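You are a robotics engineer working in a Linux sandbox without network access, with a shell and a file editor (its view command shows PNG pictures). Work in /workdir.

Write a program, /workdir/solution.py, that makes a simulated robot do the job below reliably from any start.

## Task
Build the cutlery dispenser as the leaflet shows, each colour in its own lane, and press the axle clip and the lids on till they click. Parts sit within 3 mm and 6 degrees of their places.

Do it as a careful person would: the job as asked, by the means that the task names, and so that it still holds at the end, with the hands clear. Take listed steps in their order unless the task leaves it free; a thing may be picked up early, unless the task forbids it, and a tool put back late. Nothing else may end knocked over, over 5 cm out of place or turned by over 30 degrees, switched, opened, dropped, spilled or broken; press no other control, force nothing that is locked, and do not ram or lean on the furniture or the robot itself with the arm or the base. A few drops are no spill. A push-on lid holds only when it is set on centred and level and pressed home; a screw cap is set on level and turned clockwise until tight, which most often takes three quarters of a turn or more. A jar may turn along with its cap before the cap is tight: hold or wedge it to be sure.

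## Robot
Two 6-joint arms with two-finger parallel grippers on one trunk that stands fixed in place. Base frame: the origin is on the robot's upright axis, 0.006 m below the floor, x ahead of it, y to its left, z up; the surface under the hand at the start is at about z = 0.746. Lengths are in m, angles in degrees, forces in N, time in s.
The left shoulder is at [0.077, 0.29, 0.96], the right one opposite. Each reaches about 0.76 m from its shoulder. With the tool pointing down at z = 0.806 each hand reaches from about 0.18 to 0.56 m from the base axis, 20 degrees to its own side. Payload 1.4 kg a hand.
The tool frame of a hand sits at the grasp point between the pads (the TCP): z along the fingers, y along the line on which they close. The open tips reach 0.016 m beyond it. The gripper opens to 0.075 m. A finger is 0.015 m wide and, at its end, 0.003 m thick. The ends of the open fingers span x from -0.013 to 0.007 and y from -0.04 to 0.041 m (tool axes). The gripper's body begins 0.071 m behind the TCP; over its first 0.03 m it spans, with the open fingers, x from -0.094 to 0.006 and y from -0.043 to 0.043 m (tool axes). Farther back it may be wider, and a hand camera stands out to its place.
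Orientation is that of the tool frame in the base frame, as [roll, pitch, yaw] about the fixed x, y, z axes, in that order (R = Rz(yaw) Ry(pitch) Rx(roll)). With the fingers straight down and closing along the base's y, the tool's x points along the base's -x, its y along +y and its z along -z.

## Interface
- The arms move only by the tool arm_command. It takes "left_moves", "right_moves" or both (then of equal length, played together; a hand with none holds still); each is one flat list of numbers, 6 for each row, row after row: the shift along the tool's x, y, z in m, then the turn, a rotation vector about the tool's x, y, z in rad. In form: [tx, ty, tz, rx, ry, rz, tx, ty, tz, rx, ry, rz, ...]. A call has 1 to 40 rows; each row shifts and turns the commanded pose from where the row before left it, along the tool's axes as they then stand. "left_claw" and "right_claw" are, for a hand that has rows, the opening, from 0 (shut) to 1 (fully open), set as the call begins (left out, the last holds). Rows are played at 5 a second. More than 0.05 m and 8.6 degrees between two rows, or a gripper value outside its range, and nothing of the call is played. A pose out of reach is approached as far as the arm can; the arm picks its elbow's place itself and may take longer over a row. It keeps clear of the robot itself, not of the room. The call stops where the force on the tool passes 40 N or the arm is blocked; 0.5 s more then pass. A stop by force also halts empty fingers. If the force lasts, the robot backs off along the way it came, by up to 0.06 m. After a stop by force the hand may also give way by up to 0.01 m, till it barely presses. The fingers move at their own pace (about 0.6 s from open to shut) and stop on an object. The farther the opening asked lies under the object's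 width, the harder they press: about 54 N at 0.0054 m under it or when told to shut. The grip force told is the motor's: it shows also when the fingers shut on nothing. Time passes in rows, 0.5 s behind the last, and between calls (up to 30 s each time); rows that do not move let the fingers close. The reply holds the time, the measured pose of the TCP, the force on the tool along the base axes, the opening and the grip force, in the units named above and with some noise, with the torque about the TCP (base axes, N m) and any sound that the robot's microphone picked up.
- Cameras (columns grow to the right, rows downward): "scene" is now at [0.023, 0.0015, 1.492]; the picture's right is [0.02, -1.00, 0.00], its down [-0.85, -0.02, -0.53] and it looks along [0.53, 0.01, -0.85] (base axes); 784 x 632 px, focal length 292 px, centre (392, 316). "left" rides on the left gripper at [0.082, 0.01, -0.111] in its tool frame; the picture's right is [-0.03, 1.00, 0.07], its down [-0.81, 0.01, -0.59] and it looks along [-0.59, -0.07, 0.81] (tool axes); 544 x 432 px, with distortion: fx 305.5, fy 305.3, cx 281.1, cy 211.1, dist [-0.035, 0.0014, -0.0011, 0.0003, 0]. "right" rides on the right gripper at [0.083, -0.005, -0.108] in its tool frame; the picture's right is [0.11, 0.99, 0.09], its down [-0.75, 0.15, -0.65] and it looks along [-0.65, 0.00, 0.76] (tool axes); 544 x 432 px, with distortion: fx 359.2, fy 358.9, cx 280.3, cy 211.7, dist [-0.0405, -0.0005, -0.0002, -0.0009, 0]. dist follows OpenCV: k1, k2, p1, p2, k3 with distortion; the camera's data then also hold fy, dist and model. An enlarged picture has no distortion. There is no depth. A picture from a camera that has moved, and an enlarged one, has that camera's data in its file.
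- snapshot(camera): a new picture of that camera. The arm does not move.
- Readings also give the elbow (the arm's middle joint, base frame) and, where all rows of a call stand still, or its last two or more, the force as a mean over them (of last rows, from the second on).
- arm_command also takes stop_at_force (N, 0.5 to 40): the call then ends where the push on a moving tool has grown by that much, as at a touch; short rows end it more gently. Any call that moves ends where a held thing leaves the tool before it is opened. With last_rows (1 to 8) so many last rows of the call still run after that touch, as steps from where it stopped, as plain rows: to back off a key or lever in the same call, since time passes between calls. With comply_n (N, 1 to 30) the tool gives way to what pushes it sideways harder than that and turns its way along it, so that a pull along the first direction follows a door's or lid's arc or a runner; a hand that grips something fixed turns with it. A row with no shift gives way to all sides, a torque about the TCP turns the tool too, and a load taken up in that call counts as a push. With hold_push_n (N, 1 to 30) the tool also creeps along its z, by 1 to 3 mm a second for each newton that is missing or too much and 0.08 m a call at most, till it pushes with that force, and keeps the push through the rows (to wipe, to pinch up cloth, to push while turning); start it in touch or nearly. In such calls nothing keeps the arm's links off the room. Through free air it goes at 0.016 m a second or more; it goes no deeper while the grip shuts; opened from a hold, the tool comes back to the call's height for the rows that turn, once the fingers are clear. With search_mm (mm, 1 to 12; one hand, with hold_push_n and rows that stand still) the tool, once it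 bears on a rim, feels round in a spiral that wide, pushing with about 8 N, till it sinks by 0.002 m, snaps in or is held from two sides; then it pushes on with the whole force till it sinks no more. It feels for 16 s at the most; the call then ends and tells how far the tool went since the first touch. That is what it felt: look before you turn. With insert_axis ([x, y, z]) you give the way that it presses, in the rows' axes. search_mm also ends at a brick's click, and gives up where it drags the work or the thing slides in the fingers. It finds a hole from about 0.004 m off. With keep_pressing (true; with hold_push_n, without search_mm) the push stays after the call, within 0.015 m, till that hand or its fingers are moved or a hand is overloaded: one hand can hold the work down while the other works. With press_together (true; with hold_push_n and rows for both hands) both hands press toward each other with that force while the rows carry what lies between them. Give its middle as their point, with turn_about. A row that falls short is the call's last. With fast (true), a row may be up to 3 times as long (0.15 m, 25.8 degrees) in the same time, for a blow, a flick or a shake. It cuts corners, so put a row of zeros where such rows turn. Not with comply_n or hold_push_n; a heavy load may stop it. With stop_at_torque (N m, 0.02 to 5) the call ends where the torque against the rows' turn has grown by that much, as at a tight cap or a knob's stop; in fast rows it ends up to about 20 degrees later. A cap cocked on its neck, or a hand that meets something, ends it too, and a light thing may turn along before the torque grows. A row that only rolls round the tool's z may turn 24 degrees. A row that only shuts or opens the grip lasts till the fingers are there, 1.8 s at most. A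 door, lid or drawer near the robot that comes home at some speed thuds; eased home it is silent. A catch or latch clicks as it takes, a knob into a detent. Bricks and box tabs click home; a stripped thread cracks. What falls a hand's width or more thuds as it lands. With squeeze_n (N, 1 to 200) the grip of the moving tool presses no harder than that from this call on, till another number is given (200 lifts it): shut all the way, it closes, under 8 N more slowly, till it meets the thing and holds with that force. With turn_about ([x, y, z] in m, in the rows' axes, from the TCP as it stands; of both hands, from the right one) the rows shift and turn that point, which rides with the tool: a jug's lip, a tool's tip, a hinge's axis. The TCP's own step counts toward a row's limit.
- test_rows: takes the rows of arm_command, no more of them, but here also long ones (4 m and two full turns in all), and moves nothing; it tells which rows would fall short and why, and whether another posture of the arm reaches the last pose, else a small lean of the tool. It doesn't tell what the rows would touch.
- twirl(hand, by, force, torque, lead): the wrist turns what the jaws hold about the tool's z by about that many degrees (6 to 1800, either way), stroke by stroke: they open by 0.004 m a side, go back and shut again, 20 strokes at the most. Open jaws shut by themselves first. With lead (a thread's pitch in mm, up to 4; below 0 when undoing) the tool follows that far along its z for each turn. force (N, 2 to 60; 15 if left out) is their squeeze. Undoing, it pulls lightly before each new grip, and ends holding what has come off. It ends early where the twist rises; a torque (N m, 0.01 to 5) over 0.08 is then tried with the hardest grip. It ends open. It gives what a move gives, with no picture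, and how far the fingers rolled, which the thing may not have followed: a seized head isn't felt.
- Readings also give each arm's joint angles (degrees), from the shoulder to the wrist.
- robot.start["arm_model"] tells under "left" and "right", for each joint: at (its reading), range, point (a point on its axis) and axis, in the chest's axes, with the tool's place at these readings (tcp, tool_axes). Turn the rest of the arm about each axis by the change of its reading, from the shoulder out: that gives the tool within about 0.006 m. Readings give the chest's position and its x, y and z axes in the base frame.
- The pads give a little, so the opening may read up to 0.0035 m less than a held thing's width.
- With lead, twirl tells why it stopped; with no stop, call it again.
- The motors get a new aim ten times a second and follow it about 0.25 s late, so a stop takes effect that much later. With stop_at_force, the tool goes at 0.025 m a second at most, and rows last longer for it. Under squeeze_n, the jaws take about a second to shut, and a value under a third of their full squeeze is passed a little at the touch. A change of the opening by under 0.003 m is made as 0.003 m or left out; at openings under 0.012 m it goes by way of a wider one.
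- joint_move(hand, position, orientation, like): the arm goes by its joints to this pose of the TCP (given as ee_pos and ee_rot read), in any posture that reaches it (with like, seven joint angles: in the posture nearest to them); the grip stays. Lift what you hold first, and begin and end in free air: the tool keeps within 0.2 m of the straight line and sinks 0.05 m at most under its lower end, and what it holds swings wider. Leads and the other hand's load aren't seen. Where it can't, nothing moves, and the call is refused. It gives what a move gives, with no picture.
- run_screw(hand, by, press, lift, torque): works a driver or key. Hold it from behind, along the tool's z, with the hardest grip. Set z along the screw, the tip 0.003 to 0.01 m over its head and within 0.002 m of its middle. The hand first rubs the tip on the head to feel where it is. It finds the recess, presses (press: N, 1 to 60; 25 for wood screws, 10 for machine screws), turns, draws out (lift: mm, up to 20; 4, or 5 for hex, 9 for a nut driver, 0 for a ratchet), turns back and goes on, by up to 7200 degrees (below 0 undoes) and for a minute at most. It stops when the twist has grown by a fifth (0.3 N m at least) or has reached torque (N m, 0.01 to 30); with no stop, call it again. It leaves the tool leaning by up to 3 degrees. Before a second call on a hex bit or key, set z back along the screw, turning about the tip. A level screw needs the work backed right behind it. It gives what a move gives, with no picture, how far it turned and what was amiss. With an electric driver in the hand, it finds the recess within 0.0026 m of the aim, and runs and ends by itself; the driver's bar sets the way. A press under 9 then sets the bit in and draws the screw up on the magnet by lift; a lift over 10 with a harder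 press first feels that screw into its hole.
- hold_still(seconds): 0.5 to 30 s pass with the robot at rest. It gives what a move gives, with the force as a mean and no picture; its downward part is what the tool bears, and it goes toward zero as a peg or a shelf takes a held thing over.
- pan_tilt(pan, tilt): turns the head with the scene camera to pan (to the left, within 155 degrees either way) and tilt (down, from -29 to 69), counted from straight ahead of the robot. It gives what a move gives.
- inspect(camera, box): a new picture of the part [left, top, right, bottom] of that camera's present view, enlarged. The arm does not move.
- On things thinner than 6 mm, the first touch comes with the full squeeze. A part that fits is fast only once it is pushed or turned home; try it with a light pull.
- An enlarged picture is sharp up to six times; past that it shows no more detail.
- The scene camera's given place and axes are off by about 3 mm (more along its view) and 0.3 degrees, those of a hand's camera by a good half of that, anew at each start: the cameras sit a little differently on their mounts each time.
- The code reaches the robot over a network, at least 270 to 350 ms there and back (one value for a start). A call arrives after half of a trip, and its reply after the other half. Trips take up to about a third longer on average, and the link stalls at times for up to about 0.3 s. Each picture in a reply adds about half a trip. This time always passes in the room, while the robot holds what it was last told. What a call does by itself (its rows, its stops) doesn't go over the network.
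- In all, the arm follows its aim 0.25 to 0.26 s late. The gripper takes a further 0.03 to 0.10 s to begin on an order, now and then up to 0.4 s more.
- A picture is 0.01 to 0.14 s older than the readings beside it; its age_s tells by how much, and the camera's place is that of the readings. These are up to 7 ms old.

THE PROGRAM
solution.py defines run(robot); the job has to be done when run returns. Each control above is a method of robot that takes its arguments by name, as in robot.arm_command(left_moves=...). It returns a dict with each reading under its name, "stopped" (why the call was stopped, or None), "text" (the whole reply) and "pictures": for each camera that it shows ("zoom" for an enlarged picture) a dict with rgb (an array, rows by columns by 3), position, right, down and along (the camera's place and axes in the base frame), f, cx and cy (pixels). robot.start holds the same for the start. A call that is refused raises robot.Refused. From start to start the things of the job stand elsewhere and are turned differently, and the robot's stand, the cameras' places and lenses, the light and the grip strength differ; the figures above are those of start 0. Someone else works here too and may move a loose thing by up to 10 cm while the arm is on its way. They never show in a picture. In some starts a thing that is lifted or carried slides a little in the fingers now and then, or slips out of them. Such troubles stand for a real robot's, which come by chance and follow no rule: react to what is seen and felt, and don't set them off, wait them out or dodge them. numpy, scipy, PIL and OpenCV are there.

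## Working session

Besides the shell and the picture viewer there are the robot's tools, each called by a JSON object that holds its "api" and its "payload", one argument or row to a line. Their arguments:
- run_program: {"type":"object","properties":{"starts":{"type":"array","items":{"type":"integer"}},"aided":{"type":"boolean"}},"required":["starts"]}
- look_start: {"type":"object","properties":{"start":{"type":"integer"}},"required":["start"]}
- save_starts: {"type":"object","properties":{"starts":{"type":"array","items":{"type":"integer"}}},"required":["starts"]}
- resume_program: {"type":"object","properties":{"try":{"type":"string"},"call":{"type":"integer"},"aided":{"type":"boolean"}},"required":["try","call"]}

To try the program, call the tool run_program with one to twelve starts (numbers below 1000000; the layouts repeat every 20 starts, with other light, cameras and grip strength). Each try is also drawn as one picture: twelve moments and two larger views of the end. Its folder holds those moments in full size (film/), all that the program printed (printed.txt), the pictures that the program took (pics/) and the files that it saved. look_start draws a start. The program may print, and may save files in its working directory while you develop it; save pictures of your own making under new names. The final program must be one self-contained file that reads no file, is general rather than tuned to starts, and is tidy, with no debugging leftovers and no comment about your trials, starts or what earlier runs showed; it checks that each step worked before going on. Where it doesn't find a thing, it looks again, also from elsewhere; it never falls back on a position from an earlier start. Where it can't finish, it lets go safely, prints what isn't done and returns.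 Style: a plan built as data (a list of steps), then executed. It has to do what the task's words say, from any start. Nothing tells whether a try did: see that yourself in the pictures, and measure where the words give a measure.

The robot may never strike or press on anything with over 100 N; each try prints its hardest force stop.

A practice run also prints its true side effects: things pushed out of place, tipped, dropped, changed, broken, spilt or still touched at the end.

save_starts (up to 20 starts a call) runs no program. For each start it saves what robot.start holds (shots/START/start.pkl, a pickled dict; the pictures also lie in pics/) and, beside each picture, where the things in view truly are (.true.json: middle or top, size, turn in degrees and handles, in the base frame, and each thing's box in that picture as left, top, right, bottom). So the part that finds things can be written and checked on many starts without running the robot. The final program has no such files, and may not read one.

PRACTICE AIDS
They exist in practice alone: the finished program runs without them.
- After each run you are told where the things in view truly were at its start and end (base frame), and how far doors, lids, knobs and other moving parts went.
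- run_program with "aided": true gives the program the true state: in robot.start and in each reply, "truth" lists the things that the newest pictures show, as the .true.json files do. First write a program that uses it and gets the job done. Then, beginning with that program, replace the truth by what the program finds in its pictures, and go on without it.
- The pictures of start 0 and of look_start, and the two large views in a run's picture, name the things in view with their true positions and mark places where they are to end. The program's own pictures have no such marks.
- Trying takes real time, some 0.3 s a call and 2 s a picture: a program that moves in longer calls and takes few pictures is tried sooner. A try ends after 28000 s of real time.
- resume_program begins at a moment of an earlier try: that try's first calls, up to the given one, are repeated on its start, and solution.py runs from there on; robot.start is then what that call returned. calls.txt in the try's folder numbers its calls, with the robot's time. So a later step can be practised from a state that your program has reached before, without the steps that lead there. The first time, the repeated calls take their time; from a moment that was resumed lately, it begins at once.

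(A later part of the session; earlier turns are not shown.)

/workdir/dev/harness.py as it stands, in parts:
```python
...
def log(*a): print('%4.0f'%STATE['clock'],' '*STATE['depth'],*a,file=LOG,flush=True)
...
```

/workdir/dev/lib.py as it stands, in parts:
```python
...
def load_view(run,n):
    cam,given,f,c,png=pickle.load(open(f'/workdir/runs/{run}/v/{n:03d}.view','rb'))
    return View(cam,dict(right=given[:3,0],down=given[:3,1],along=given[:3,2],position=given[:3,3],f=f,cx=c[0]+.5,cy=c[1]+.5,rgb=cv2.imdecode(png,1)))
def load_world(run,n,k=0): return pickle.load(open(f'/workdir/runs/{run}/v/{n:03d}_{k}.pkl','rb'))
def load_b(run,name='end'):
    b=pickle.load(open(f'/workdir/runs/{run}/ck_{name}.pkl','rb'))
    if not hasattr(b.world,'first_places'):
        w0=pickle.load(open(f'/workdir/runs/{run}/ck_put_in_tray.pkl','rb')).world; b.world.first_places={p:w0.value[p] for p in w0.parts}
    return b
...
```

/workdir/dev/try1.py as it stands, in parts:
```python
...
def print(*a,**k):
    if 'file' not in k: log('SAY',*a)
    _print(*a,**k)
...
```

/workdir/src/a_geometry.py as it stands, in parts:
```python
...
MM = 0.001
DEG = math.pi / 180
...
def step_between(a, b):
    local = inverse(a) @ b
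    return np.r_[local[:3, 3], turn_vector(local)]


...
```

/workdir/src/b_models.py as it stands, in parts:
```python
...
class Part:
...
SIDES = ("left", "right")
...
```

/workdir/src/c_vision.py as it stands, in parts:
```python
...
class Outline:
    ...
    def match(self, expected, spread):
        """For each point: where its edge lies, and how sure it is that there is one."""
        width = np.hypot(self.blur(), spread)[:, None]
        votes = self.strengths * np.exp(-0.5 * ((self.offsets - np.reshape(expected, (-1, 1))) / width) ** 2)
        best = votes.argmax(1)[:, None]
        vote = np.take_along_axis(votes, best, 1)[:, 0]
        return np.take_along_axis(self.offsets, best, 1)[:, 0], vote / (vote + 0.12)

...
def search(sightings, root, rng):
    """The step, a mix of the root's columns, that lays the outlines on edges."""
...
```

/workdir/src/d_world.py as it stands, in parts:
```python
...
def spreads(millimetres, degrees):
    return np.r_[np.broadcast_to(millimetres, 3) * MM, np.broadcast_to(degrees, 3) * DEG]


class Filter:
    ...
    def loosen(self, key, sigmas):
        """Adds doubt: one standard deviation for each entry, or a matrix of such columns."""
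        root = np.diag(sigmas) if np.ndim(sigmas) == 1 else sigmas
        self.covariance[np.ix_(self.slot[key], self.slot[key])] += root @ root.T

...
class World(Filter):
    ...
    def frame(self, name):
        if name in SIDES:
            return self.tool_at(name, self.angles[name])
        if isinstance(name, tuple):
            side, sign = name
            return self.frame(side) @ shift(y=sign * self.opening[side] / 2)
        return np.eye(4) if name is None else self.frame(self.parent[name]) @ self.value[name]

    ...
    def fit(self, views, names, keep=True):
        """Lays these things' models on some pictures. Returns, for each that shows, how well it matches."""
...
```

View /workdir/tmp/m.jpg

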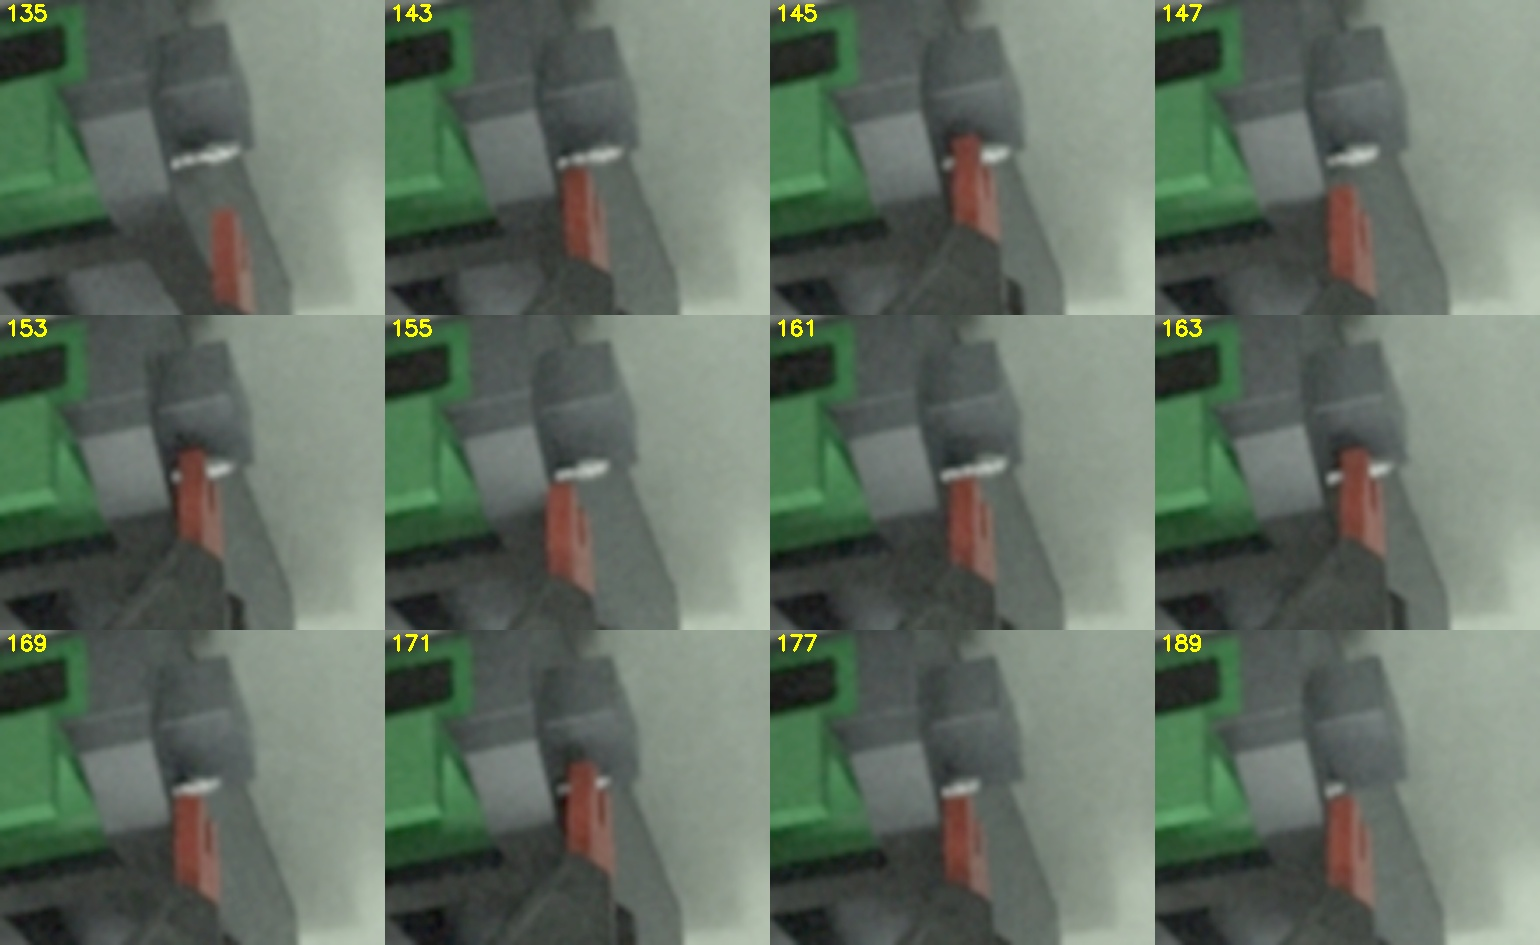

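```bash
cd /workdir && cat > dev/cl.py <<'E'
import sys,glob,re,os
for d in sorted(sum([glob.glob('/workdir/runs/%s*'%a) for a in sys.argv[1:]],[])):
    T=open(d+'/log.txt').read()
    if 'snap_on clip' not in T: continue
    ax=re.findall(r'found axle \[ *\S+ +(\S+)',T)
    T=T[T.index('snap_on clip'):]; T=T[:T.find('CHECKPOINT put_in')]
    g=re.findall(r'close_on (\w)\w+ clip grip\(\[[^]]*\] z\[([^]]*)\]',T)[-1]
    out=[];tries=0;k=0
    for l in T.split('\n'):
        v=re.findall(r'\[([^]]*)\]',l)
        if 'slide_in' in l: tries+=1; k=0
        if tries>2: break
        if 'snap\'' in l: out.append('SNAP')
        elif ' insert ' in l: out=out or ['']
        elif not out: continue
        elif 'let_go' in l: break
        elif re.search(r' mv . \d+ T',l):
            a=[float(x) for x in v[-1].split()]; k+=1
            if len(a)==6 and a[2]<11 and (k<4 or int(re.search(r' T(\d+)',l)[1])>4): out.append('%s(%.1f %.1f %.1f)'%(re.search(r' T(\d+)',l)[1],*a[:3]))
    print(os.path.basename(d)[9:],g[0],'edge' if abs(float(g[1].split()[1]))>.05 else 'face','ax',ax[-1:],' '.join(out)[:260])
E
python3 dev/cl.py 033 034
```

```text
41 l face ax ['-1.']  0(-1.2 0.4 10.8) 0(0.2 -0.2 8.4) 0(0.3 -0.0 4.0) SNAP 4(-1.5 0.3 -1.0) 0(-0.6 -0.1 -0.1)
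45 l face ax ['-0.1']  0(-0.2 0.3 8.8) 0(0.6 -0.5 2.3) 4(0.0 -0.5 2.0) SNAP 9(-1.2 -0.2 -2.2)
46 r face ax ['0.']  0(0.1 -0.5 8.4) 0(0.4 -0.4 2.1) 4(-0.9 1.5 2.1) 9(-2.2 1.8 -0.5) SNAP 14(-4.0 -0.5 -6.6)
47 r face ax ['-0.3']  0(-0.4 -0.7 10.0) 0(-0.9 0.3 7.1) 0(-0.1 1.7 5.0) 0(0.5 -0.3 1.8) 4(0.2 -0.5 0.4) SNAP 9(-0.9 -0.9 -1.0)
49 l face ax ['-0.1']  0(-0.9 -0.0 3.2) 0(-0.2 0.3 9.7) SNAP 0(-0.9 -0.0 -0.2) 0(-1.1 -0.1 -0.5)
51 r face ax ['-0.3']  0(0.7 0.5 7.6) 0(1.6 1.0 7.4) 0(1.9 0.7 7.0) 1(2.1 0.4 6.7) SNAP
57 r face ax ['1.3']  0(-0.1 -0.3 9.5) 0(0.3 0.2 10.0) 0(1.8 1.4 9.8) 0(1.2 0.8 9.0) 1(1.7 -0.7 7.9) 0(-0.1 -0.2 1.0) 4(-0.4 -1.2 -0.3) SNAP 9(-1.1 -1.8 -2.6)
56 r face ax ['-1.1']  0(1.0 1.0 8.3) 0(1.5 1.3 7.7) 1(1.3 1.1 7.2) 2(0.9 0.5 6.8) 0(0.9 0.5 8.8) 1(0.7 0.5 8.1) 2(0.5 0.5 7.7)
60 r edge ax ['-0.9']  0(0.1 1.1 7.3) 0(0.6 1.0 6.8) 1(0.4 0.8 6.0) 1(0.1 0.8 5.8) 0(0.7 0.4 8.6) 1(0.2 0.7 7.9) 2(-0.0 0.9 7.3)
62 r face ax ['0.']  0(0.5 0.1 9.2) 0(1.4 0.8 6.7) SNAP 0(-0.3 -0.3 -0.5) 0(-0.2 -0.2 -0.9)
64 l face ax ['0.']  0(0.3 -0.5 10.7) 0(1.5 -0.1 6.9) 0(0.7 -1.0 4.1) 0(0.8 -0.6 2.1) 4(-0.2 -0.1 1.8) 9(-1.1 0.5 0.3) SNAP 14(-2.3 1.1 -1.5)
70 l face ax ['-0.5']  0(0.5 -0.3 8.7) 0(0.6 -0.2 5.2) 0(0.0 0.1 1.5) 4(-0.6 0.1 1.3) SNAP 9(-1.9 0.7 -1.4)
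73 l face ax ['-0.5']  0(-0.6 0.4 10.1) 0(2.7 -0.6 9.1) 0(0.3 -0.4 3.4) 4(0.4 0.4 1.0) SNAP 9(-0.3 -0.2 -1.3)
74 r face ax ['0.2']  0(-0.3 -0.9 4.6) 0(1.1 1.0 5.0) 1(0.1 -0.0 1.1) SNAP 9(-1.4 1.0 -0.4)
75 r face ax ['-0.1']  0(0.9 0.8 9.0) 0(-0.3 0.0 4.0) 4(-0.6 -0.0 2.3) 9(-1.8 -0.8 -0.7) SNAP 14(-3.3 -2.2 -4.0)
```

```bash
cd /workdir && sed -n 135,350p src/f_planner.py
```

```text
    def obstacles(self, side, without=()):
        world = self.world
        solids = {part: (part.shape, world.enlarged(world.frame(part))) for part in world.parts if part != world.held(side)}
        if STAND in solids:
            solids["backdrop"] = BACKDROP, solids[STAND][1]
        solids["pedestal"] = PEDESTAL, pose()
        solids.update(world.arm_solids(other(side)))
        solids.update({(part, "rest"): (RESTS[part.kind], world.enlarged(frame))
                       for part, frame in world.laid_out.items() if part.kind in RESTS})
        return [(shape, np.linalg.inv(frame)) for name, (shape, frame) in solids.items() if name not in without]

    def room(self, moving, obstacles, enough=ENOUGH, floor=math.inf):
        """The least clearance of shapes, each at several frames, from the obstacles and the boards."""
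        boards = min(self.world.frame("table")[2, 3] + 8 * MM * self.world.scale, floor)
        least = enough
        for shape, frames in moving:
            least = min(least, (frames[:, 2, :3] @ shape.corners.T + frames[:, 2, 3:]).min() - boards)
            for obstacle, back in obstacles:
                if least < -0.005:
                    return least
                if obstacle is not PEDESTAL or shape is not LIMBS[1]:
                    least = obstacle.clearance(shape, back @ frames, least).min()
        return least

    def strain(self, side, part, grip, frames, obstacles):
        """How awkward it is to hold a part at these frames; infinite where it can't be done."""
        world = self.world
        postures = world.posture(side, np.array(frames) @ grip.tool(world))
        slack = world.chain[side].slack(postures).min()
        if slack < 2:
            return math.inf
        solids = list(world.arm_solids(side, postures, grip.opening(world)).values())
        fingers = self.room(solids[:2], obstacles, floor=carry(frames[0], part.shape.corners * world.scale)[:, 2].min())
        own_load = [(part.shape, np.linalg.inv(world.enlarged(frames[0])))]
        body = min(self.room(solids[2:], obstacles), self.room([(shape, at[:1]) for shape, at in solids[2:4]], own_load))
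        if fingers < 0 or body < 0.003:
            return math.inf
        stretch = max(0.0, 70 - postures[:, 2].min() / DEG)
        roll = abs((frames[0] @ grip.corner)[2, 1])
        return max(0, 10 - slack) / 3 + (stretch / 20) ** 2 + max(0, 3 - fingers / MM) + max(0, 12 - body / MM) / 4 + roll

    def holds(self, part, frames, grips=None, sides=SIDES, skew=0.0):
        """The ways to hold a part at all of these frames, the easiest first."""
        world, handling, holds = self.world, HANDLING[part.kind], []
        for side in sides:
            obstacles = self.obstacles(side, [part, *world.arm_solids(other(side))])
            for likeness, grip in itertools.product(handling.likenesses, grips or handling.grips):
                strain = self.strain(side, part, grip, np.array(frames) @ likeness @ grip.swing(world, skew), obstacles)
                if strain < math.inf:
                    holds.append(Hold(strain + grip.cost / 2 + abs(skew) / 4, side, grip, likeness, skew))
        return sorted(holds, key=lambda hold: hold.cost)

    def takes(self, part):
        """The ways to take a lying part. Where room is short, the hand may come askew."""
        frame, takes = self.world.frame(part), []
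        for skew in (0, 7, -7, 14, -14):
            if sum(take.cost < 3 for take in takes) < 3 and (not skew or frame[2, 2] > 0.9):
                takes += self.holds(part, [frame, raised(frame, 0.04)], HANDLING[part.kind].any_grips, skew=skew)
        return sorted(takes, key=lambda take: take.cost)

    def can_seat(self, side, part, frame):
        """Whether the hand can bring its part to a frame, the way it holds it now."""
        world = self.world
        posture = world.posture(side, frame @ inverse(world.value[part]))
        obstacles = self.obstacles(side, world.arm_solids(other(side)))
        return (world.chain[side].slack(posture) > 0
                and self.room(world.arm_solids(side, posture[None]).values(), obstacles) > -1.5 * MM)

    def can_go(self, side, tool):
        """Whether the arm reaches a frame with ease."""
        return self.world.chain[side].slack(self.world.posture(side, tool)) > 3

    def go_together(self, giver, part, given, taken, grip, extra=0.0):
        """Whether two hands have room to hold one part at these tool frames."""
        world, opening = self.world, grip.opening(self.world)
        needed = min(0.12 * part.shape.radius - 2 * MM, 0.012) + extra
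        return all(shape.clearance(theirs, (inverse(frame) @ their_frame)[None], self.ENOUGH)[0] > needed
                   for theirs, their_frame in world.hand_solids(other(giver), taken, opening).values()
                   for shape, frame in world.hand_solids(giver, given, opening).values())

    def passing(self, part, given, grip):
        """The hold in which the other hand can take a part over with a grip, if there is one."""
        for likeness in HANDLING[part.kind].likenesses:
            tools = given.grip.tool(self.world), likeness @ grip.tool(self.world)
            if self.go_together(given.side, part, *tools, grip, MM) and self.meeting(given.side, part, *tools) is not None:
                return Hold(0, other(given.side), grip, likeness)
        return None

    def relay(self, part, takes, puts):
        """The holds that lead from taking a part to seating it and the likeness in which it is seated, if there are any."""
        ways = [(take, put) for take in takes for put in puts if take.side != put.side or take.grip is put.grip]
        ways.sort(key=lambda way: way[0].cost + way[1].cost + self.HANDOVER_COST * (way[0].side != way[1].side))
        for take, put in ways:
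            holds = [take] if take.side == put.side else [take, self.passing(part, take, put.grip)]
            if holds[-1]:
                return holds, put.likeness
        return None

    def clearings(self, part, faces):
        """Frames in which the part can lie where flat parts have lain."""
        world, obstacles = self.world, self.obstacles("left", [part, *self.world.arm_solids("right")])
        for former, place in world.laid_out.items():
            if former.kind in ("tray", "lid", "magazine"):
                lengthwise = place[:3, np.ptp(former.shape.corners, axis=0).argmax()]
                for face, along, yaw in itertools.product(faces, (0, -0.06, 0.06), range(0, 360, 30)):
                    corners = carry(face, part.shape.corners * world.scale)
                    lying = shift(*-corners.mean(0)[:2], -corners[:, 2].min()) @ face
                    frame = shift(*along * lengthwise) @ place @ spin(z=yaw) @ lying
                    if self.room([(part.shape, world.enlarged(frame)[None])], obstacles, floor=0) > 0.012:
                        yield frame

    def stopover(self, part, takes, puts, faces):
        """A hold to take the part with and a frame to set it down at, best one from which it can be seated."""
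        obstacles = self.obstacles("left", [part, *self.world.arm_solids("right")])

        def strain(hold, frame):
            return self.strain(hold.side, part, hold.grip, [frame, raised(frame, 0.04)], obstacles) + hold.cost

        best = math.inf, None, None
        for frame in self.clearings(part, faces):
            cost, index = min((strain(take, frame), index) for index, take in enumerate(takes[:12:3]))
            if cost < best[0]:
                cost += min([20] + [strain(put, frame @ likeness)
                                    for put in puts[:6] for likeness in HANDLING[part.kind].likenesses])
                best = min(best, (cost, takes[3 * index], frame), key=lambda way: way[0])
        if best[1] is None:
            raise Setback(f"there is no room to set the {part} down")
        return best[1:]

    def meeting(self, giver, part, given, taken):
        """The giving tool's frame at which the other hand can take a part over, if there is one."""
        world, taker = self.world, other(giver)
        tools = np.array([hand_at((x, -0.04 * inward(giver), z), inward(giver) * yaw, tilt) for x in (0.32, 0.37)
                          for z in (0.94, 0.99) for yaw in range(0, 150, 10) for tilt in range(0, 100, 10)])
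        parts = tools @ inverse(given)
        postures = {giver: [world.posture(giver, tools)],
                    taker: [world.posture(taker, drawn_back(parts @ taken, way)) for way in (0, 0.06)]}
        slack = np.min([world.chain[side].slack(angles) for side in SIDES for angles in postures[side]], axis=0)
        obstacles = self.obstacles(giver, [part, *world.arm_solids(taker)])
        for index in np.argsort(50 * tools[:, 2, 3] - 20 * parts[:, 2, 2] - np.minimum(slack, 20))[:60]:
            moving = [(part.shape, world.enlarged(parts[index:index + 1]))]
            for side in SIDES:
                moving += world.arm_solids(side, np.array(postures[side])[:, index]).values()
            if slack[index] > 5 and self.room(moving, obstacles) > 0.02:
                return tools[index]
        return None

    def viewpoint(self, side, points, yaw, tilt, distance, through=(), busy=()):
        """A free tool frame from which the hand's camera sees some points, about from that way and distance.

        Some things may be in the way of the look, and the other hand may need room at some more frames.
        """
        world, obstacles = self.world, self.obstacles(side)
        for tool in busy:
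            solids = world.arm_solids(other(side), world.posture(other(side), tool), FULL_OPENING).values()
            obstacles += [(shape, inverse(frame)) for shape, frame in solids]
        own = world.arm_solids(side)
        screens = {name: solid for name, solid in world.solids().items() if name not in (*own, *through)}
        changes = itertools.product(range(-5, 6), range(-3, 6), range(-1, 4))
        for aside, flatter, farther in sorted(changes, key=np.linalg.norm):
            attitude = hand_at((0, 0, 0), yaw + 12 * aside, tilt + 10 * flatter)
            seen = carry(attitude @ world.mount[side], (distance + 0.05 * farther) * unit([0, -0.3, 1]))
            tool = shift(*(points.mean(0) - seen)) @ attitude
            posture = world.posture(side, tool)
            if (world.chain[side].slack(posture) > 6
                    and world.hidden(side, tool @ world.mount[side], points, screens).mean() < 0.4
                    and self.room_along(side, posture[None], obstacles) >= self.ENOUGH):
                return tool
        return None

    def room_along(self, side, postures, obstacles, enough=ENOUGH):
        world = self.world
        moving = list(world.arm_solids(side, postures).values())
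        load = world.held(side)
        if load:
            moving.insert(0, (load.shape, world.enlarged(world.tool_at(side, postures) @ world.value[load])))
        return self.room(moving, obstacles, enough)

    def route(self, side, target):
        """Postures that lead the tool to a frame."""
        world, obstacles = self.world, self.obstacles(side)
        chain, start, end = world.chain[side], world.angles[side], world.posture(side, target)
        if chain.slack(end) < -1:
            raise Setback(f"the {side} arm does not reach")
        ends = np.array([world.frame(side), target])
        margins = (0.055, 0.035, 0.018, 0.008) if world.held(side) else (0.03, 0.018, 0.008)
        at_ends = [self.room_along(side, posture[None], obstacles, margins[0]) for posture in (start, end)]

        def passable(vias, margin):
            stops = [start, *vias, end]
            postures = np.vstack([np.linspace(a, b, 3 + int(np.abs(b - a).max() / (2.5 * DEG)))
                                  for a, b in zip(stops, stops[1:])])
            away = np.linalg.norm(world.tool_at(side, postures)[:, None, :3, 3] - ends[:, :3, 3], axis=2)
            needed = np.minimum((np.array(at_ends) - 0.002 + (0.2 + 5 * margin) * away).min(1), margin)
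            needed = np.floor(needed / 0.002) * 0.002
            return all(self.room_along(side, postures[needed == need], obstacles, need + MM) >= need
                       for need in np.unique(needed)[::-1])

        def detours(random_ones):
            yield ends[:0]
            for height in np.arange(0.015, 0.2, 0.025):
                for back in (0, 0.05, 0.12):
                    vias = shift(-back) @ ends
                    vias[:, 2, 3] = np.maximum(ends[:, 2, 3], ends[:, 2, 3].min() + height)
                    yield from (vias[:1], vias[1:], vias)
            for _ in range(random_ones):
                yield np.array([shift(*world.rng.uniform((-0.2, -0.1, 0), (0.03, 0.1, 0.2))) @ end for end in ends])

        for margin in margins:
            for frames in detours(150 if margin < 0.02 else 20):
                vias = [world.posture(side, frame) for frame in frames]
                if all(chain.slack(via) > 1 for via in vias) and passable(vias, margin):
                    return [*vias, end]
        raise Setback(f"no clear way for the {side} arm")
```

```bash
cd /workdir && E=1 ./lg 034_start74 246 300 'fit #.* (stand|mag|lid)' | cut -c1-120 | head -40; ./lg 034_start62 300 335 'fit #' | cut -c1-120
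```

```text
 246 mv l 17 err [-0.1 0 0.3 -0.4 -0.2 -0.1] F [0 1 2] 
 246 fit #58 orange le 0.11 (l0.37/102) d0.0 a0.0
 246 SAY put in the orange lever: the orange lever is not where it was
 246 recover
 250 mv l 6 T0 err [0.2 0 -0.1 0.2 0 0] F [0 -1 -2] 
 250 put_in orange lever
 250 fetch orange lever
 250 take_stock
 254 mv l 14 err [-0.2 0.1 -0.1 -0.2 -0.1 -0.3] F [-1 -3 -2] 
 254 grasp orange lever left 0.3 grip([-35 0 -3] z[0.71 0 -0.71] c0.6)
 264 mv l 16 err [0.4 -0.3 0.6 -0.5 0.6 0.4] F [0 0 1] 
 264 fit #64 orange le 0.88 (l0.88/96) d0.8 a0.5
 266 mv l 2 err [0.3 -0.1 -0.1 0.4 0.2 -0.1] F [0 1 2] 
 266 fit #65 orange le 0.88 (l0.88/96) d0.2 a0.1
 269 mv l 4 err [0.1 0.3 0 -0.1 -0.2 -0.1] F [0 1 2] 
 269 fit #66 orange le 0.88 (l0.88/75) d0.2 a0.1
 271 mv l 2 err [-0.3 0.3 0 1.1 -0.3 -0.2] F [1 1 3] 
 273 mv l 2 err [0.1 0.3 0.1 0.9 0.3 -0.2] F [0 1 3] 
 275 mv l 2 err [0 0.2 0 1.2 0.1 0.1] F [-2 0 5] 
 275 SAY put in the orange lever: the left arm is not where it was sent
 275 recover
 277 mv l 6 T0 err [0 -0.1 0.2 -2 -0.3 0.5] F [0 1 -2] 
 277 put_in orange lever
 277 fetch orange lever
 277 take_stock
 282 mv l 16 err [0.1 -0.3 -0.2 -0.7 -0.2 0.2] F [-2 -2 -1] 
 282 grasp orange lever left 0.3 grip([-35 0 -3] z[0.71 0 -0.71] c0.6)
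 289 mv l 16 err [0.2 -0.6 -0.6 0.8 0.7 0.2] F [0 1 2] 
 289 fit #68 orange le 0.88 (l0.88/93) d0.1 a0.1
 291 mv l 1 err [0.3 -0.2 0.2 -0.4 0.1 0.2] F [1 1 2] 
 291 fit #69 orange le 0.88 (l0.88/94) d0.2 a0.2
 293 mv l 3 err [0 0.2 0.4 -0.7 -0.2 -0.4] F [0 1 2] 
 293 fit #70 orange le 0.87 (l0.88/75) d0.4 a0.1
 296 mv l 2 err [-0.3 0.6 0 0.4 -0.4 -0.2] F [0 1 4] 
 297 mv l 2 err [-0.1 0.3 0 1.1 0.3 0.1] F [-1 1 5] 
 299 mv l 2 err [0 0.3 0 0.8 0.2 0] F [0 1 4] 
 299 SAY put in the orange lever: the left arm is not where it was sent
 299 recover
 300 mv r 2 T0 F [-2 -1 3] [-0.7 -0.1 -1.8 -0.4 0.5 0]
 300 centre right orange lever
 300 watch [-0.1 -0.4 -0.7 -0.3 0 -0.1] sd [0.5 0.5 0.8 0.3 1 0.6]
 300 let_go right stand
 303 fingers (np.float64(0.05335718249171248),) 0.0528 0.1
 303 check right orange lever
 305 mv r 5 F [-1 0 -2] 
 305 found orange lever [-0.4 -0.3 -0.1 -0.3 -0.1 0.1]
 305 SEATED orange lever True [-0.4 -0.3 -0.1 -0.3 -0.1 0.1] true [-70.5 215.8 -48.3 0 0 -3]
 305 CHECKPOINT put_in_blue lever call 160
 305 put_in blue lever
 305 fetch blue lever
 305 take_stock
 312 mv l 19 F [3 2 2] 
 320 mv r 24 F [0 0 -2] 
 320 grasp blue lever right 2.9 grip([-35 0 -3] z[0.77 0 -0.64] c0.8)
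 320 SAY put in the blue lever: no clear way for the right arm
 320 recover
 320 put_in blue lever
 320 fetch blue lever
 320 take_stock
 320 grasp blue lever right 2.9 grip([-35 0 -3] z[0.77 0 -0.64] c0.8)
```

```bash
cd /workdir && ./vw 034_start74 3 520 58 64 66; ./lg 034_start74 323 360 'fit #|mv' | cut -c1-120; grep -A8 '^RESTS' src/b_models.py
```

```text
 323 SAY put in the orange lever: the left arm is not where it was sent
 323 recover
 326 put_in orange lever
 326 fetch orange lever
 326 take_stock
 331 grasp orange lever left 0.3 grip([-35 0 -3] z[0.71 0 -0.71] c0.6)
 353 settled 6.15
 353 close_on left orange lever grip([-35 0 -3] z[0.71 0 -0.71] c0.6)
 354 fingers (0, 200) 0.0422 55.9
 354 lift left
RESTS = {
    "axle": Shape([box((-12, 12), (y - 6, y + 6), (-17, 5)) for y in (40, 182)]),
    "clip": Shape([box((-13, 13), (sign * 3.3, sign * 13), (0, 14)) for sign in (-1, 1)]),
}


@dataclass(frozen=True)
class Part:
    kind: str
```

View /workdir/tmp/m.jpg

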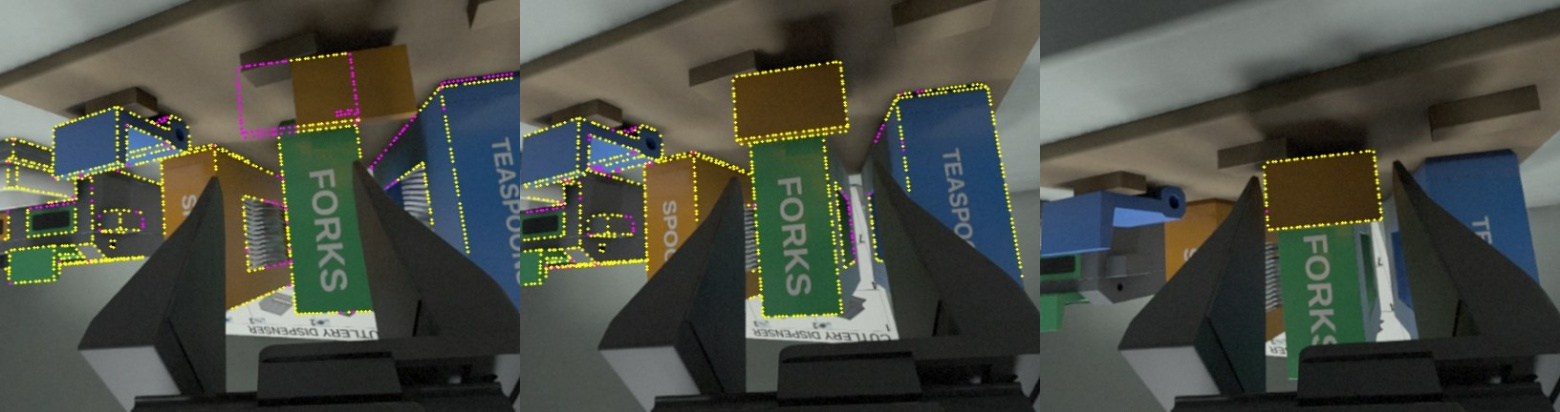

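```bash
cd /workdir && ./lg 034_start56 1140 1172 'settled' | sed -E 's/mv (.) [0-9]+ /\1 /; s/ sd .*//' | cut -c1-110 | head -24; echo; ./lg 034_start56 1395 1475 'settled|fit #.*(stand|mag)' | sed -E 's/mv (.) [0-9]+ /\1 /; s/ sd .*//' | cut -c1-100 | head -48
```

```text
1140 l T1 F [-6 4 4] [0.9 -1.1 20.9 0.8 0 -0.2]
1141 l T3 F [-2 -1 7] [0.5 0.7 20.1 1 0.1 0]
1143 l T3 F [-2 2 5] [-0.3 -3.4 20 0.6 0.1 -0.3]
1143 fit #225 stand 0.70 (s0.84/277 l0.04/16) d0.2 a0.0, orange ma 0.74, blue maga 0.74
1143 fit #225 stand 0.70 (s0.85/275 l0.04/17) d0.0 a0.0
1143 fit #225 stand 0.70 (s0.84/275 l0.05/16) d0.1 a0.1
1143 fit #225 green mag 0.48 (s0.20/105 l0.85/78) d0.0 a0.0
1143 fit #225 green mag 0.52 (s0.33/105 l0.75/78) d0.9 a0.3
1143 fit #225 green mag 0.51 (s0.47/92 l0.59/84) d29.6 a19.1
1143 fit #225 green mag 0.34 (s0.38/84 l0.28/75) d0.0 a0.0
1143 fit #225 green mag 0.22 (s0.27/77 l0.15/137) d0.0 a0.0
1143 fit #225 green mag 0.35 (s0.31/117 l0.22/131) d0.0 a0.0
1143 fit #225 green mag 0.45 (s0.32/119 l0.40/129) d0.0 a0.0
1143 fit #225 green mag 0.05 (s0.20/114 l0.22/113) d0.0 a0.0
1143 fit #225 green mag 0.12 (s0.17/80 l0.05/40) d0.0 a0.0
1143 fit #225 green mag 0.16 (s0.21/50 l0.11/79) d0.0 a0.0
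1143 fit #225 green mag 0.15 (s0.23/25 l0.06/85) d0.0 a0.0
1143 fit #225 green mag 0.34 (l0.24/193) d0.0 a0.0
1143 fit #225 green mag 0.03 (l0.05/210) d0.0 a0.0
1143 fit #225 green mag 0.20 (s0.48/34 l0.07/235) d0.0 a0.0
1143 fit #225 green mag 0.05 (s0.23/35 l0.08/229) d0.0 a0.0
1143 fit #225 green mag 0.17 (s0.43/78 l0.07/204) d0.0 a0.0
1143 fit #225 green mag 0.21 (s0.52/66 l0.07/191) d0.0 a0.0
1143 fit #225 green mag 0.11 (s0.30/84 l0.06/238) d0.0 a0.0

1400 r F [-6 -4 -3] [-1.5 0.1 47.8 0 0.3 0.3]
1400 post_lookout right orange lid 0.0000
1405 l F [-6 -1 -2] 
1405 fit #279 orange li 0.58 (r0.78/64 l0.43/60) d6.2 a3.6
1405 fit #279 orange li 0.62 (r0.76/65 l0.46/62) d7.3 a2.6
1405 fit #279 orange li 0.64 (r0.46/66 l0.68/62) d24.1 a18.9
1405 fit #279 orange li 0.40 (r0.50/85 l0.21/38) d0.0 a0.0
1405 fit #279 orange li 0.51 (r0.53/101 l0.15/22) d21.4 a9.3
1405 fit #279 orange li 0.50 (r0.58/112 l0.05/23) d0.0 a0.0
1405 fit #279 orange li 0.30 (r0.32/121 l0.12/19) d0.0 a0.0
1405 fit #279 orange li 0.31 (r0.26/99 l0.12/65) d0.0 a0.0
1405 fit #279 orange li 0.24 (r0.26/93 l0.05/131) d0.0 a0.0
1405 fit #279 orange li 0.27 (r0.26/94 l0.13/94) d0.0 a0.0
1405 fit #279 orange li 0.10 (r0.08/50 l0.10/82) d0.0 a0.0
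1405 fit #279 orange li 0.05 (r0.06/79 l0.05/70) d0.0 a0.0
1405 fit #279 orange li 0.35 (r0.30/116 l0.13/17) d0.0 a0.0
1405 fit #279 orange li 0.56 (r0.18/54) d1.4 a1.3
1405 fit #279 orange li 0.66 (r0.55/47) d4.0 a2.2
1405 fit #279 orange li 0.35 (r0.54/35 l0.10/31) d0.0 a0.0
1405 fit #279 orange li 0.29 (r0.40/71 l0.06/57) d0.0 a0.0
1405 fit #279 orange li 0.37 (r0.50/88 l0.05/57) d0.0 a0.0
1405 fit #279 orange li 0.55 (r0.75/73 l0.33/57) d8.4 a9.0
1405 watch [-2.8 0.9 54 0.4 -3.1 1.1]
1411 r F [-4 -2 1] [1 5.5 17 0.7 -1.1 0.3]
1411 fit #281 orange li 0.66 (r0.78/64 l0.68/87) d1.0 a0.6
1411 fit #281 orange li 0.70 (r0.80/65 l0.70/87) d2.4 a0.9
1411 watch [-0.1 6.3 16.6 0.4 -0.6 0.6]
1414 r F [-3 -2 -1] [2.3 3.6 14 -0.4 -0.9 0]
1415 r F [-3 -2 0] [2.1 3.1 12.7 -0.6 -0.8 0]
1417 r F [-4 -2 0] [1.9 2.9 12.7 -0.7 -0.8 0.2]
1419 r F [-3 -1 -1] [1.9 2.5 12.8 -1 -0.8 0.4]
1420 r F [-4 -3 0] [1.3 0.9 11.9 -1.2 -0.6 0]
1422 r F [-2 -2 0] [1.4 0.5 11.8 -1.3 -0.6 -0.1]
1422 fit #283 orange li 0.63 (r0.84/64 l0.42/89) d0.5 a0.2
1422 fit #283 orange li 0.61 (r0.83/66 l0.42/92) d2.6 a0.9
1422 fit #283 orange li 0.54 (r0.52/65 l0.51/91) d25.6 a19.8
1422 fit #283 orange li 0.66 (r0.75/73 l0.32/12) d5.9 a9.3
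1422 fit #283 orange li 0.66 (r0.57/91) d21.3 a8.8
1422 fit #283 orange li 0.74 (r0.65/119) d13.4 a5.8
1422 fit #283 orange li 0.74 (r0.69/118) d28.6 a22.0
1422 fit #283 orange li 0.35 (r0.35/99 l0.17/80) d0.0 a0.0
1422 fit #283 orange li 0.23 (r0.27/98 l0.13/94) d0.0 a0.0
1422 fit #283 orange li 0.28 (r0.32/91 l0.09/129) d0.0 a0.0
1422 fit #283 orange li 0.09 (r0.10/44 l0.07/109) d0.0 a0.0
1422 fit #283 orange li 0.08 (r0.04/79 l0.11/73) d0.0 a0.0
1422 fit #283 orange li 0.14 (r0.13/60 l0.04/27) d0.0 a0.0
1422 fit #283 orange li 0.23 (r0.14/33) d0.0 a0.0
1422 fit #283 orange li 0.45 (r0.31/28) d0.0 a0.0
```

```bash
cd /workdir && ./vw 034_start56 3 520 225 280 284; ./lg 034_start56 1100 1143 | grep -E 'fit .*green mag|post_look|mv r' | cut -c1-100 | head; ./lg 034_start56 1144 1234 'fit|mv|settled|fingers' | sed -E 's/ sd .*//' | cut -c1-100
```

```text
1113 post_lookout left green magazine 0.0000
1113 fit #219 green mag 0.60 (s0.29/128 l0.85/78) d0.3 a0.3
1113 fit #219 green mag 0.61 (s0.29/128 l0.86/78) d0.4 a0.4
1113 fit #219 green mag 0.55 (s0.27/131 l0.82/78) d31.2 a19.4
1113 fit #219 green mag 0.36 (s0.22/107 l0.38/75) d0.0 a0.0
1113 fit #219 green mag 0.28 (s0.22/147 l0.20/116) d0.0 a0.0
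1113 fit #219 green mag 0.31 (s0.19/158 l0.25/127) d0.0 a0.0
1113 fit #219 green mag 0.24 (s0.16/153 l0.39/129) d0.0 a0.0
1113 fit #219 green mag 0.23 (s0.11/143 l0.21/109) d0.0 a0.0
1113 fit #219 green mag 0.17 (s0.21/105 l0.09/36) d0.0 a0.0
1148 watch [-2.9 -3.7 34.8 -0.1 0.6 -0.4]
1152 SAY put in the green magazine: the green magazine is not in the hand as it was
1152 recover
1158 put_in green magazine
1158 fetch green magazine
1158 insert left green magazine
1160 post_lookout left green magazine 0.0000
1160 watch [-1.1 -3 61.7 0.1 0.2 -0.2]
1166 watch [0.9 -1.3 22.4 -0.1 -0.1 0]
1170 watch [0.1 -0.5 25.3 0.1 -0.1 0.1]
1176 slide_in left green magazine 0.0000 [0 0 0]
1186 watch [-0.5 -0.5 17.9 0.1 0.3 0.2]
1190 watch [-3.2 -0.3 30.4 -0.1 1.5 -0.4]
1194 watch [1.3 -1.8 27.1 -0.3 -1.1 -0.3]
1206 watch [-2.4 -1.8 21.7 -0.1 -0.3 -0.2]
1209 watch [-0.7 -0.2 26.4 0 -0.8 0.2]
1214 slide_in left green magazine 0.0000 [-1 -1 0]
1224 centre left green magazine
1224 watch [-1.4 4.4 -0.5 1.7 0.4 0.3]
1228 slide_in left green magazine 0
1229 watch [-1.4 0.1 1.1 1.3 0.1 0]
1229 let_go left stand
1232 check left green magazine
1234 found green magazine [-1.2 0.1 0.6 0 -0.1 -0.1]
1234 SEATED green magazine True [-1.2 0.1 0.6 0 -0.1 -0.1] true [0 0.9 0.2 0 0 0]
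1234 CHECKPOINT press_on_green lid call 704
1234 press_on green lid
1234 fetch green lid
1234 take_stock
```

View /workdir/tmp/m.jpg

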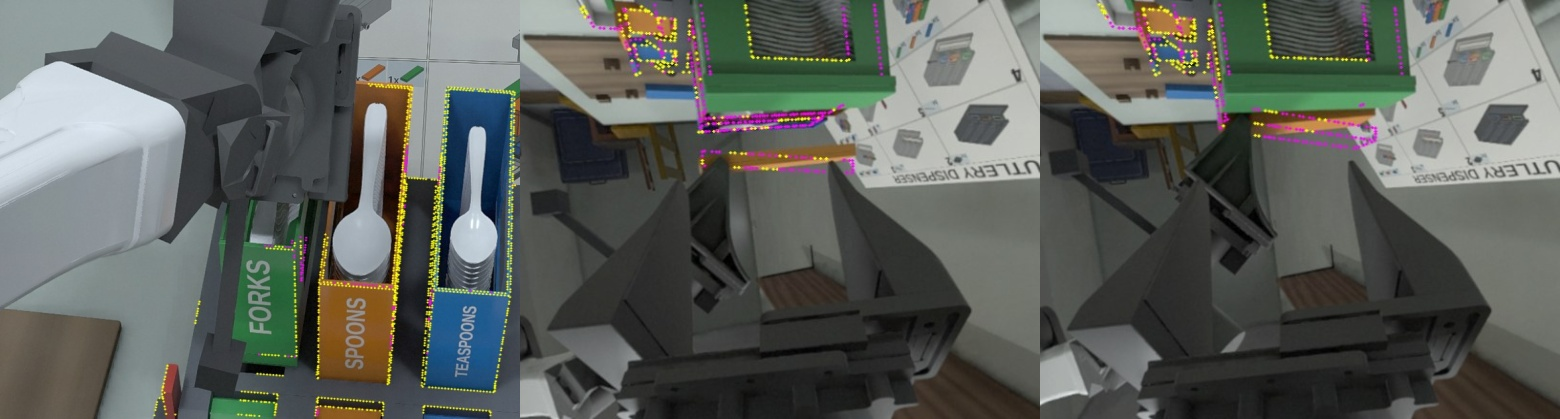

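```bash
cd /workdir && grep -E 'fit #[0-9]+ stand' runs/034_start56/log.txt | grep -E '[ (]l0' | sed -E 's/^ *([0-9]+) .*[ (]l(0[^ )]*).* (d[0-9.]+) .*/\1:\2/' | awk -F: '!s[$1]++' | tr '\n' ' '; cat > tmp/x.py <<'E'
exec(open('/workdir/dev/lib.py').read())
for ck in 'put_in_tray thread_axle snap_on_clip put_in_blue_magazine put_in_orange_magazine put_in_green_magazine press_on_green_lid press_on_orange_lid end'.split():
    w=load_b('034_start56',ck).world; s='left'
    print(ck[-12:],w.value[s,'offsets']/DEG,w.value[s,'sag'][1:5]/DEG,(w.value[s,'base'][:3,3]-w.chain[s].points[0])/MM,round(w.scale,4))
E
python3 tmp/x.py
```

```text
37:0.83/592 41:0.81/733 47:0.84/748 123:0.80/317 128:0.80/263 134:0.81/262 137:0.80/266 144:0.77/266 151:0.76/268 156:0.75/337 178:0.81/246 181:0.77/207 206:0.83/629 211:0.82/575 227:0.83/555 231:0.83/608 234:0.83/577 237:0.82/587 248:0.84/524 253:0.83/598 274:0.77/202 276:0.78/191 305:0.84/597 309:0.84/550 315:0.84/541 325:0.85/468 330:0.83/552 350:0.74/165 352:0.83/163 389:0.82/565 393:0.85/421 401:0.85/463 411:0.84/317 416:0.84/476 430:0.76/66 478:0.84/229 482:0.84/230 590:0.77/253 594:0.78/217 604:0.78/218 615:0.78/217 640:0.78/227 643:0.78/215 651:0.78/223 669:0.78/231 672:0.79/215 683:0.79/218 688:0.78/221 706:0.80/226 709:0.79/211 714:0.79/221 741:0.79/290 745:0.79/243 756:0.79/239 768:0.78/244 792:0.78/230 800:0.77/291 805:0.77/251 816:0.77/244 828:0.78/240 871:0.78/296 876:0.79/251 887:0.78/244 899:0.78/237 983:0.76/80 988:0.77/92 999:0.83/128 1051:0.76/57 1056:0.81/116 1061:0.78/93 1071:0.83/187 1076:0.79/66 1092:0.82/157 1094:0.76/118 1119:0.07/15 1127:0.21/12 1143:0.04/16 1152:0.17/13 1166:0.12/15 1170:0.27/13 1186:0.88/16 1190:0.05/12 1194:0.86/12 1206:0.68/16 1209:0.89/12 1224:0.22/19 1229:0.78/18 1405:0.70/69 1411:0.73/67 1422:0.74/67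 1472:0.74/63 1476:0.73/63 1488:0.74/63 1503:0.77/63 1506:0.77/62 1510:0.75/62 1521:0.76/61 1532:0.76/61 1552:0.79/61 1623:0.72/43 1629:0.79/43 1636:0.81/42 1649:0.82/42 1673:0.79/43 1710:0.71/68 put_in_tray [-0.31 -0.03  0.19 -5.79  1.25  1.15] [0.45 0.56 2.04 4.81] [-26.06  -0.84   3.65] 0.9574
thread_axle [-0.19  0.1   0.07 -5.59  0.8   1.51] [0.78 0.63 2.36 5.03] [-23.66   1.6    3.23] 0.9556
snap_on_clip [-0.2   0.09  0.05 -5.58  0.8   1.5 ] [0.83 0.63 2.53 4.99] [-23.69   1.52   3.13] 0.9559
lue_magazine [-0.18 -0.28  0.49 -5.79  0.64  1.53] [0.66 0.72 3.38 4.27] [-22.89   1.07   2.54] 0.954
nge_magazine [-0.08 -0.18  0.39 -5.77  0.63  1.59] [0.56 0.81 4.24 3.69] [-22.76   1.67   2.15] 0.9537
een_magazine [-0.06 -0.14  0.36 -5.75  0.64  1.61] [0.55 0.83 4.41 4.22] [-22.71   1.82   2.14] 0.9536
on_green_lid [ 0.05 -0.37  0.62 -5.87  0.65  1.66] [0.79 0.91 4.69 3.91] [-21.68   1.94   2.35] 0.9524
n_orange_lid [ 0.03 -0.4   0.6  -5.87  0.69  1.61] [0.86 0.95 4.67 4.35] [-21.6   1.7   2.2] 0.9525
end [ 0.11 -0.45  0.94 -6.23  0.85  1.57] [0.94 1.16 5.28 7.22] [-20.59   1.41   3.52] 0.9524
```

```bash
cd /workdir && cat > dev/ws.py <<'E'
import sys,glob,re,os
for d in sorted(sum([glob.glob('/workdir/runs/%s*'%a) for a in sys.argv[1:]],[])):
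    L=open(d+'/log.txt').read().split('\n'); part=None; fits=[]; out=[]; n=0
    for l in L:
        m=re.search(r'insert \w+ (\w+( [a-z]+)?)',l)
        if m: part=m[1][:9]
        m=re.match(r' *(\d+) +fit #(\d+) (.*?) (0\.\d+) \((.*?)\)',l)
        if m and m[3]==part: fits.append(m)
        elif ' watch ' in l and fits:
            n+=1; m=max(fits[:2],key=lambda m:m[4])
            if any(float(a)<.62 and int(b)>40 for a,b in re.findall(r'(0\.\d+)/(\d+)',m[5])): out.append('#%s %s %s'%(m[2],part.split()[-1][:3],m[5].replace('0.','.')))
            fits=[]
        elif ' mv ' in l: fits=[]
    print(os.path.basename(d)[9:],len(out),'/',n,'; '.join(out[::max(1,len(out)//3)][:3]))
E
python3 dev/ws.py 033 034
```

```text
41 0 / 48 
45 0 / 42 
46 1 / 46 #154 ma s.84/70 r.60/93 l.88/63
47 5 / 66 #67 le r.74/36 l.59/69; #69 le r.78/36 l.57/70; #71 le r.79/36 l.61/70
49 1 / 52 #190 mag s.61/276 l.08/69
51 0 / 46 
56 0 / 16 
57 2 / 73 #214 mag s.79/114 r.56/120 l.88/70; #229 mag s.56/118 r.62/103 l.86/71
56 19 / 96 #219 mag s.29/128 l.86/78; #233 mag s.71/107 l.48/78; #283 li r.84/64 l.42/89
60 2 / 75 #137 cli r.57/43 l.76/13; #220 ma r.57/44 l.88/92
62 0 / 48 
64 0 / 49 
70 0 / 48 
73 2 / 54 #74 le r.75/46 l.61/67; #215 lid s.58/48 r.84/96 l.79/76
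74 7 / 66 #238 li s.52/48 r.62/97 l.79/86; #244 li s.56/44 r.62/100 l.83/124; #262 li s.57/48 r.77/104 l.79/83
75 3 / 51 #106 axl r.82/74 l.59/75; #108 axl r.83/73 l.53/75; #250 lid s.50/52 r.76/72 l.86/90
```

```bash
cd /workdir && cat > tmp/x.py <<'E'
exec(open('/workdir/dev/lib.py').read())
run='034_start56'
for n,ns,part in ((279,(279,280),Part('lid','orange')),(283,(283,284),Part('lid','orange')),(219,(219,220),Part('magazine','green')),(225,(225,226),Part('magazine','green'))):
    V=[load_view(run,k) for k in ns]
    for f in (0,3,6):
        names,w=load_world(run,n,0)
        for s in SIDES: w.loosen((s,'drift'),w.DRIFT*f)
        d0={s:w.value[s,'drift'].copy() for s in SIDES}; t0=w.frame('left')
        r=w.fit(V,names+[part]); print(n,f,{str(k)[:9]:round(float(x),2) for k,x in r.items() if k.kind!='lever'},(w.value['left','drift']-d0['left'])/DEG,(step_between(t0,w.frame('left'))/spreads(1,1)).round(1))
E
python3 tmp/x.py
```

```text
279 0 {'stand': 0.68, 'green mag': 0.41, 'orange ma': 0.51, 'blue maga': 0.59, 'orange li': 0.63, 'tray': 0.26} [ 0.04  0.17  0.04 -0.25  0.12 -0.04] [ 1.4  1.1  1.4 -0.1  0.1  0.1]
279 3 {'stand': 0.71, 'green mag': 0.56, 'orange ma': 0.55, 'blue maga': 0.65, 'orange li': 0.77} [ 0.94  1.07 -0.11 -1.42 -0.15  0.12] [ 0.1  0.9 12.4  0.6 -0.3  0.8]
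279 6 {'stand': 0.73, 'green mag': 0.59, 'orange ma': 0.59, 'blue maga': 0.66, 'orange li': 0.78} [ 1.08  1.56 -0.75 -1.32 -0.17  0.38] [ 0.   1.2 14.4  0.7 -0.3  0.6]
283 0 {'stand': 0.68, 'green mag': 0.52, 'orange ma': 0.44, 'blue maga': 0.57, 'clip': 0.76, 'orange li': 0.62, 'tray': 0.29} [ 0.04  0.04  0.   -0.05 -0.01  0.01] [-0.   0.   0.6  0.  -0.   0. ]
283 3 {'stand': 0.73, 'green mag': 0.59, 'orange ma': 0.5, 'blue maga': 0.6, 'clip': 0.84, 'orange li': 0.7} [ 0.8   0.72 -0.05 -1.01 -0.28 -0.02] [-1.1 -0.3  9.7  0.6 -0.3  0.8]
283 6 {'stand': 0.73, 'green mag': 0.63, 'orange ma': 0.53, 'blue maga': 0.6, 'clip': 0.86, 'orange li': 0.69} [ 0.87  1.09 -0.41 -1.01 -0.44 -0.04] [-1.   0.1 11.3  0.8 -0.5  0.8]
219 0 {'stand': 0.73, 'orange ma': 0.73, 'blue maga': 0.64, 'green mag': 0.62} [ 0.05  0.05  0.07  0.09 -0.01 -0.01] [ 1.5 -0.4  0.3  0.   0.2  0.1]
219 3 {'stand': 0.73, 'orange ma': 0.73, 'blue maga': 0.66, 'green mag': 0.59} [ 0.29  0.1  -0.06  0.27  0.38 -0.16] [ 1.9 -1.6 -0.4 -0.2  0.2  0.4]
219 6 {'stand': 0.72, 'orange ma': 0.72, 'blue maga': 0.65, 'green mag': 0.58} [ 0.16 -0.21 -0.42  1.38  0.1  -1.05] [ 0.8  0.5 -3.7 -0.1  0.7  1.4]
225 0 {'stand': 0.74, 'orange ma': 0.71, 'blue maga': 0.76, 'clip': 0.87, 'green mag': 0.59} [ 0.01 -0.04 -0.11 -0.07 -0.01  0.02] [-1.6 -0.4 -0.4  0.1 -0.2 -0.1]
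225 3 {'stand': 0.82, 'orange ma': 0.65, 'blue maga': 0.77, 'clip': 0.88, 'green mag': 0.63} [ 0.45  0.12 -0.43 -0.22 -0.04 -0.  ] [-2.1 -5.8 -1.2  0.5 -0.5  0.1]
225 6 {'stand': 0.82, 'orange ma': 0.77, 'blue maga': 0.78, 'clip': 0.88, 'green mag': 0.76} [ 0.37  0.77 -1.43  0.06  0.01 -0.1 ] [-2.8 -5.4  1.   0.4 -0.6  0.1]
```

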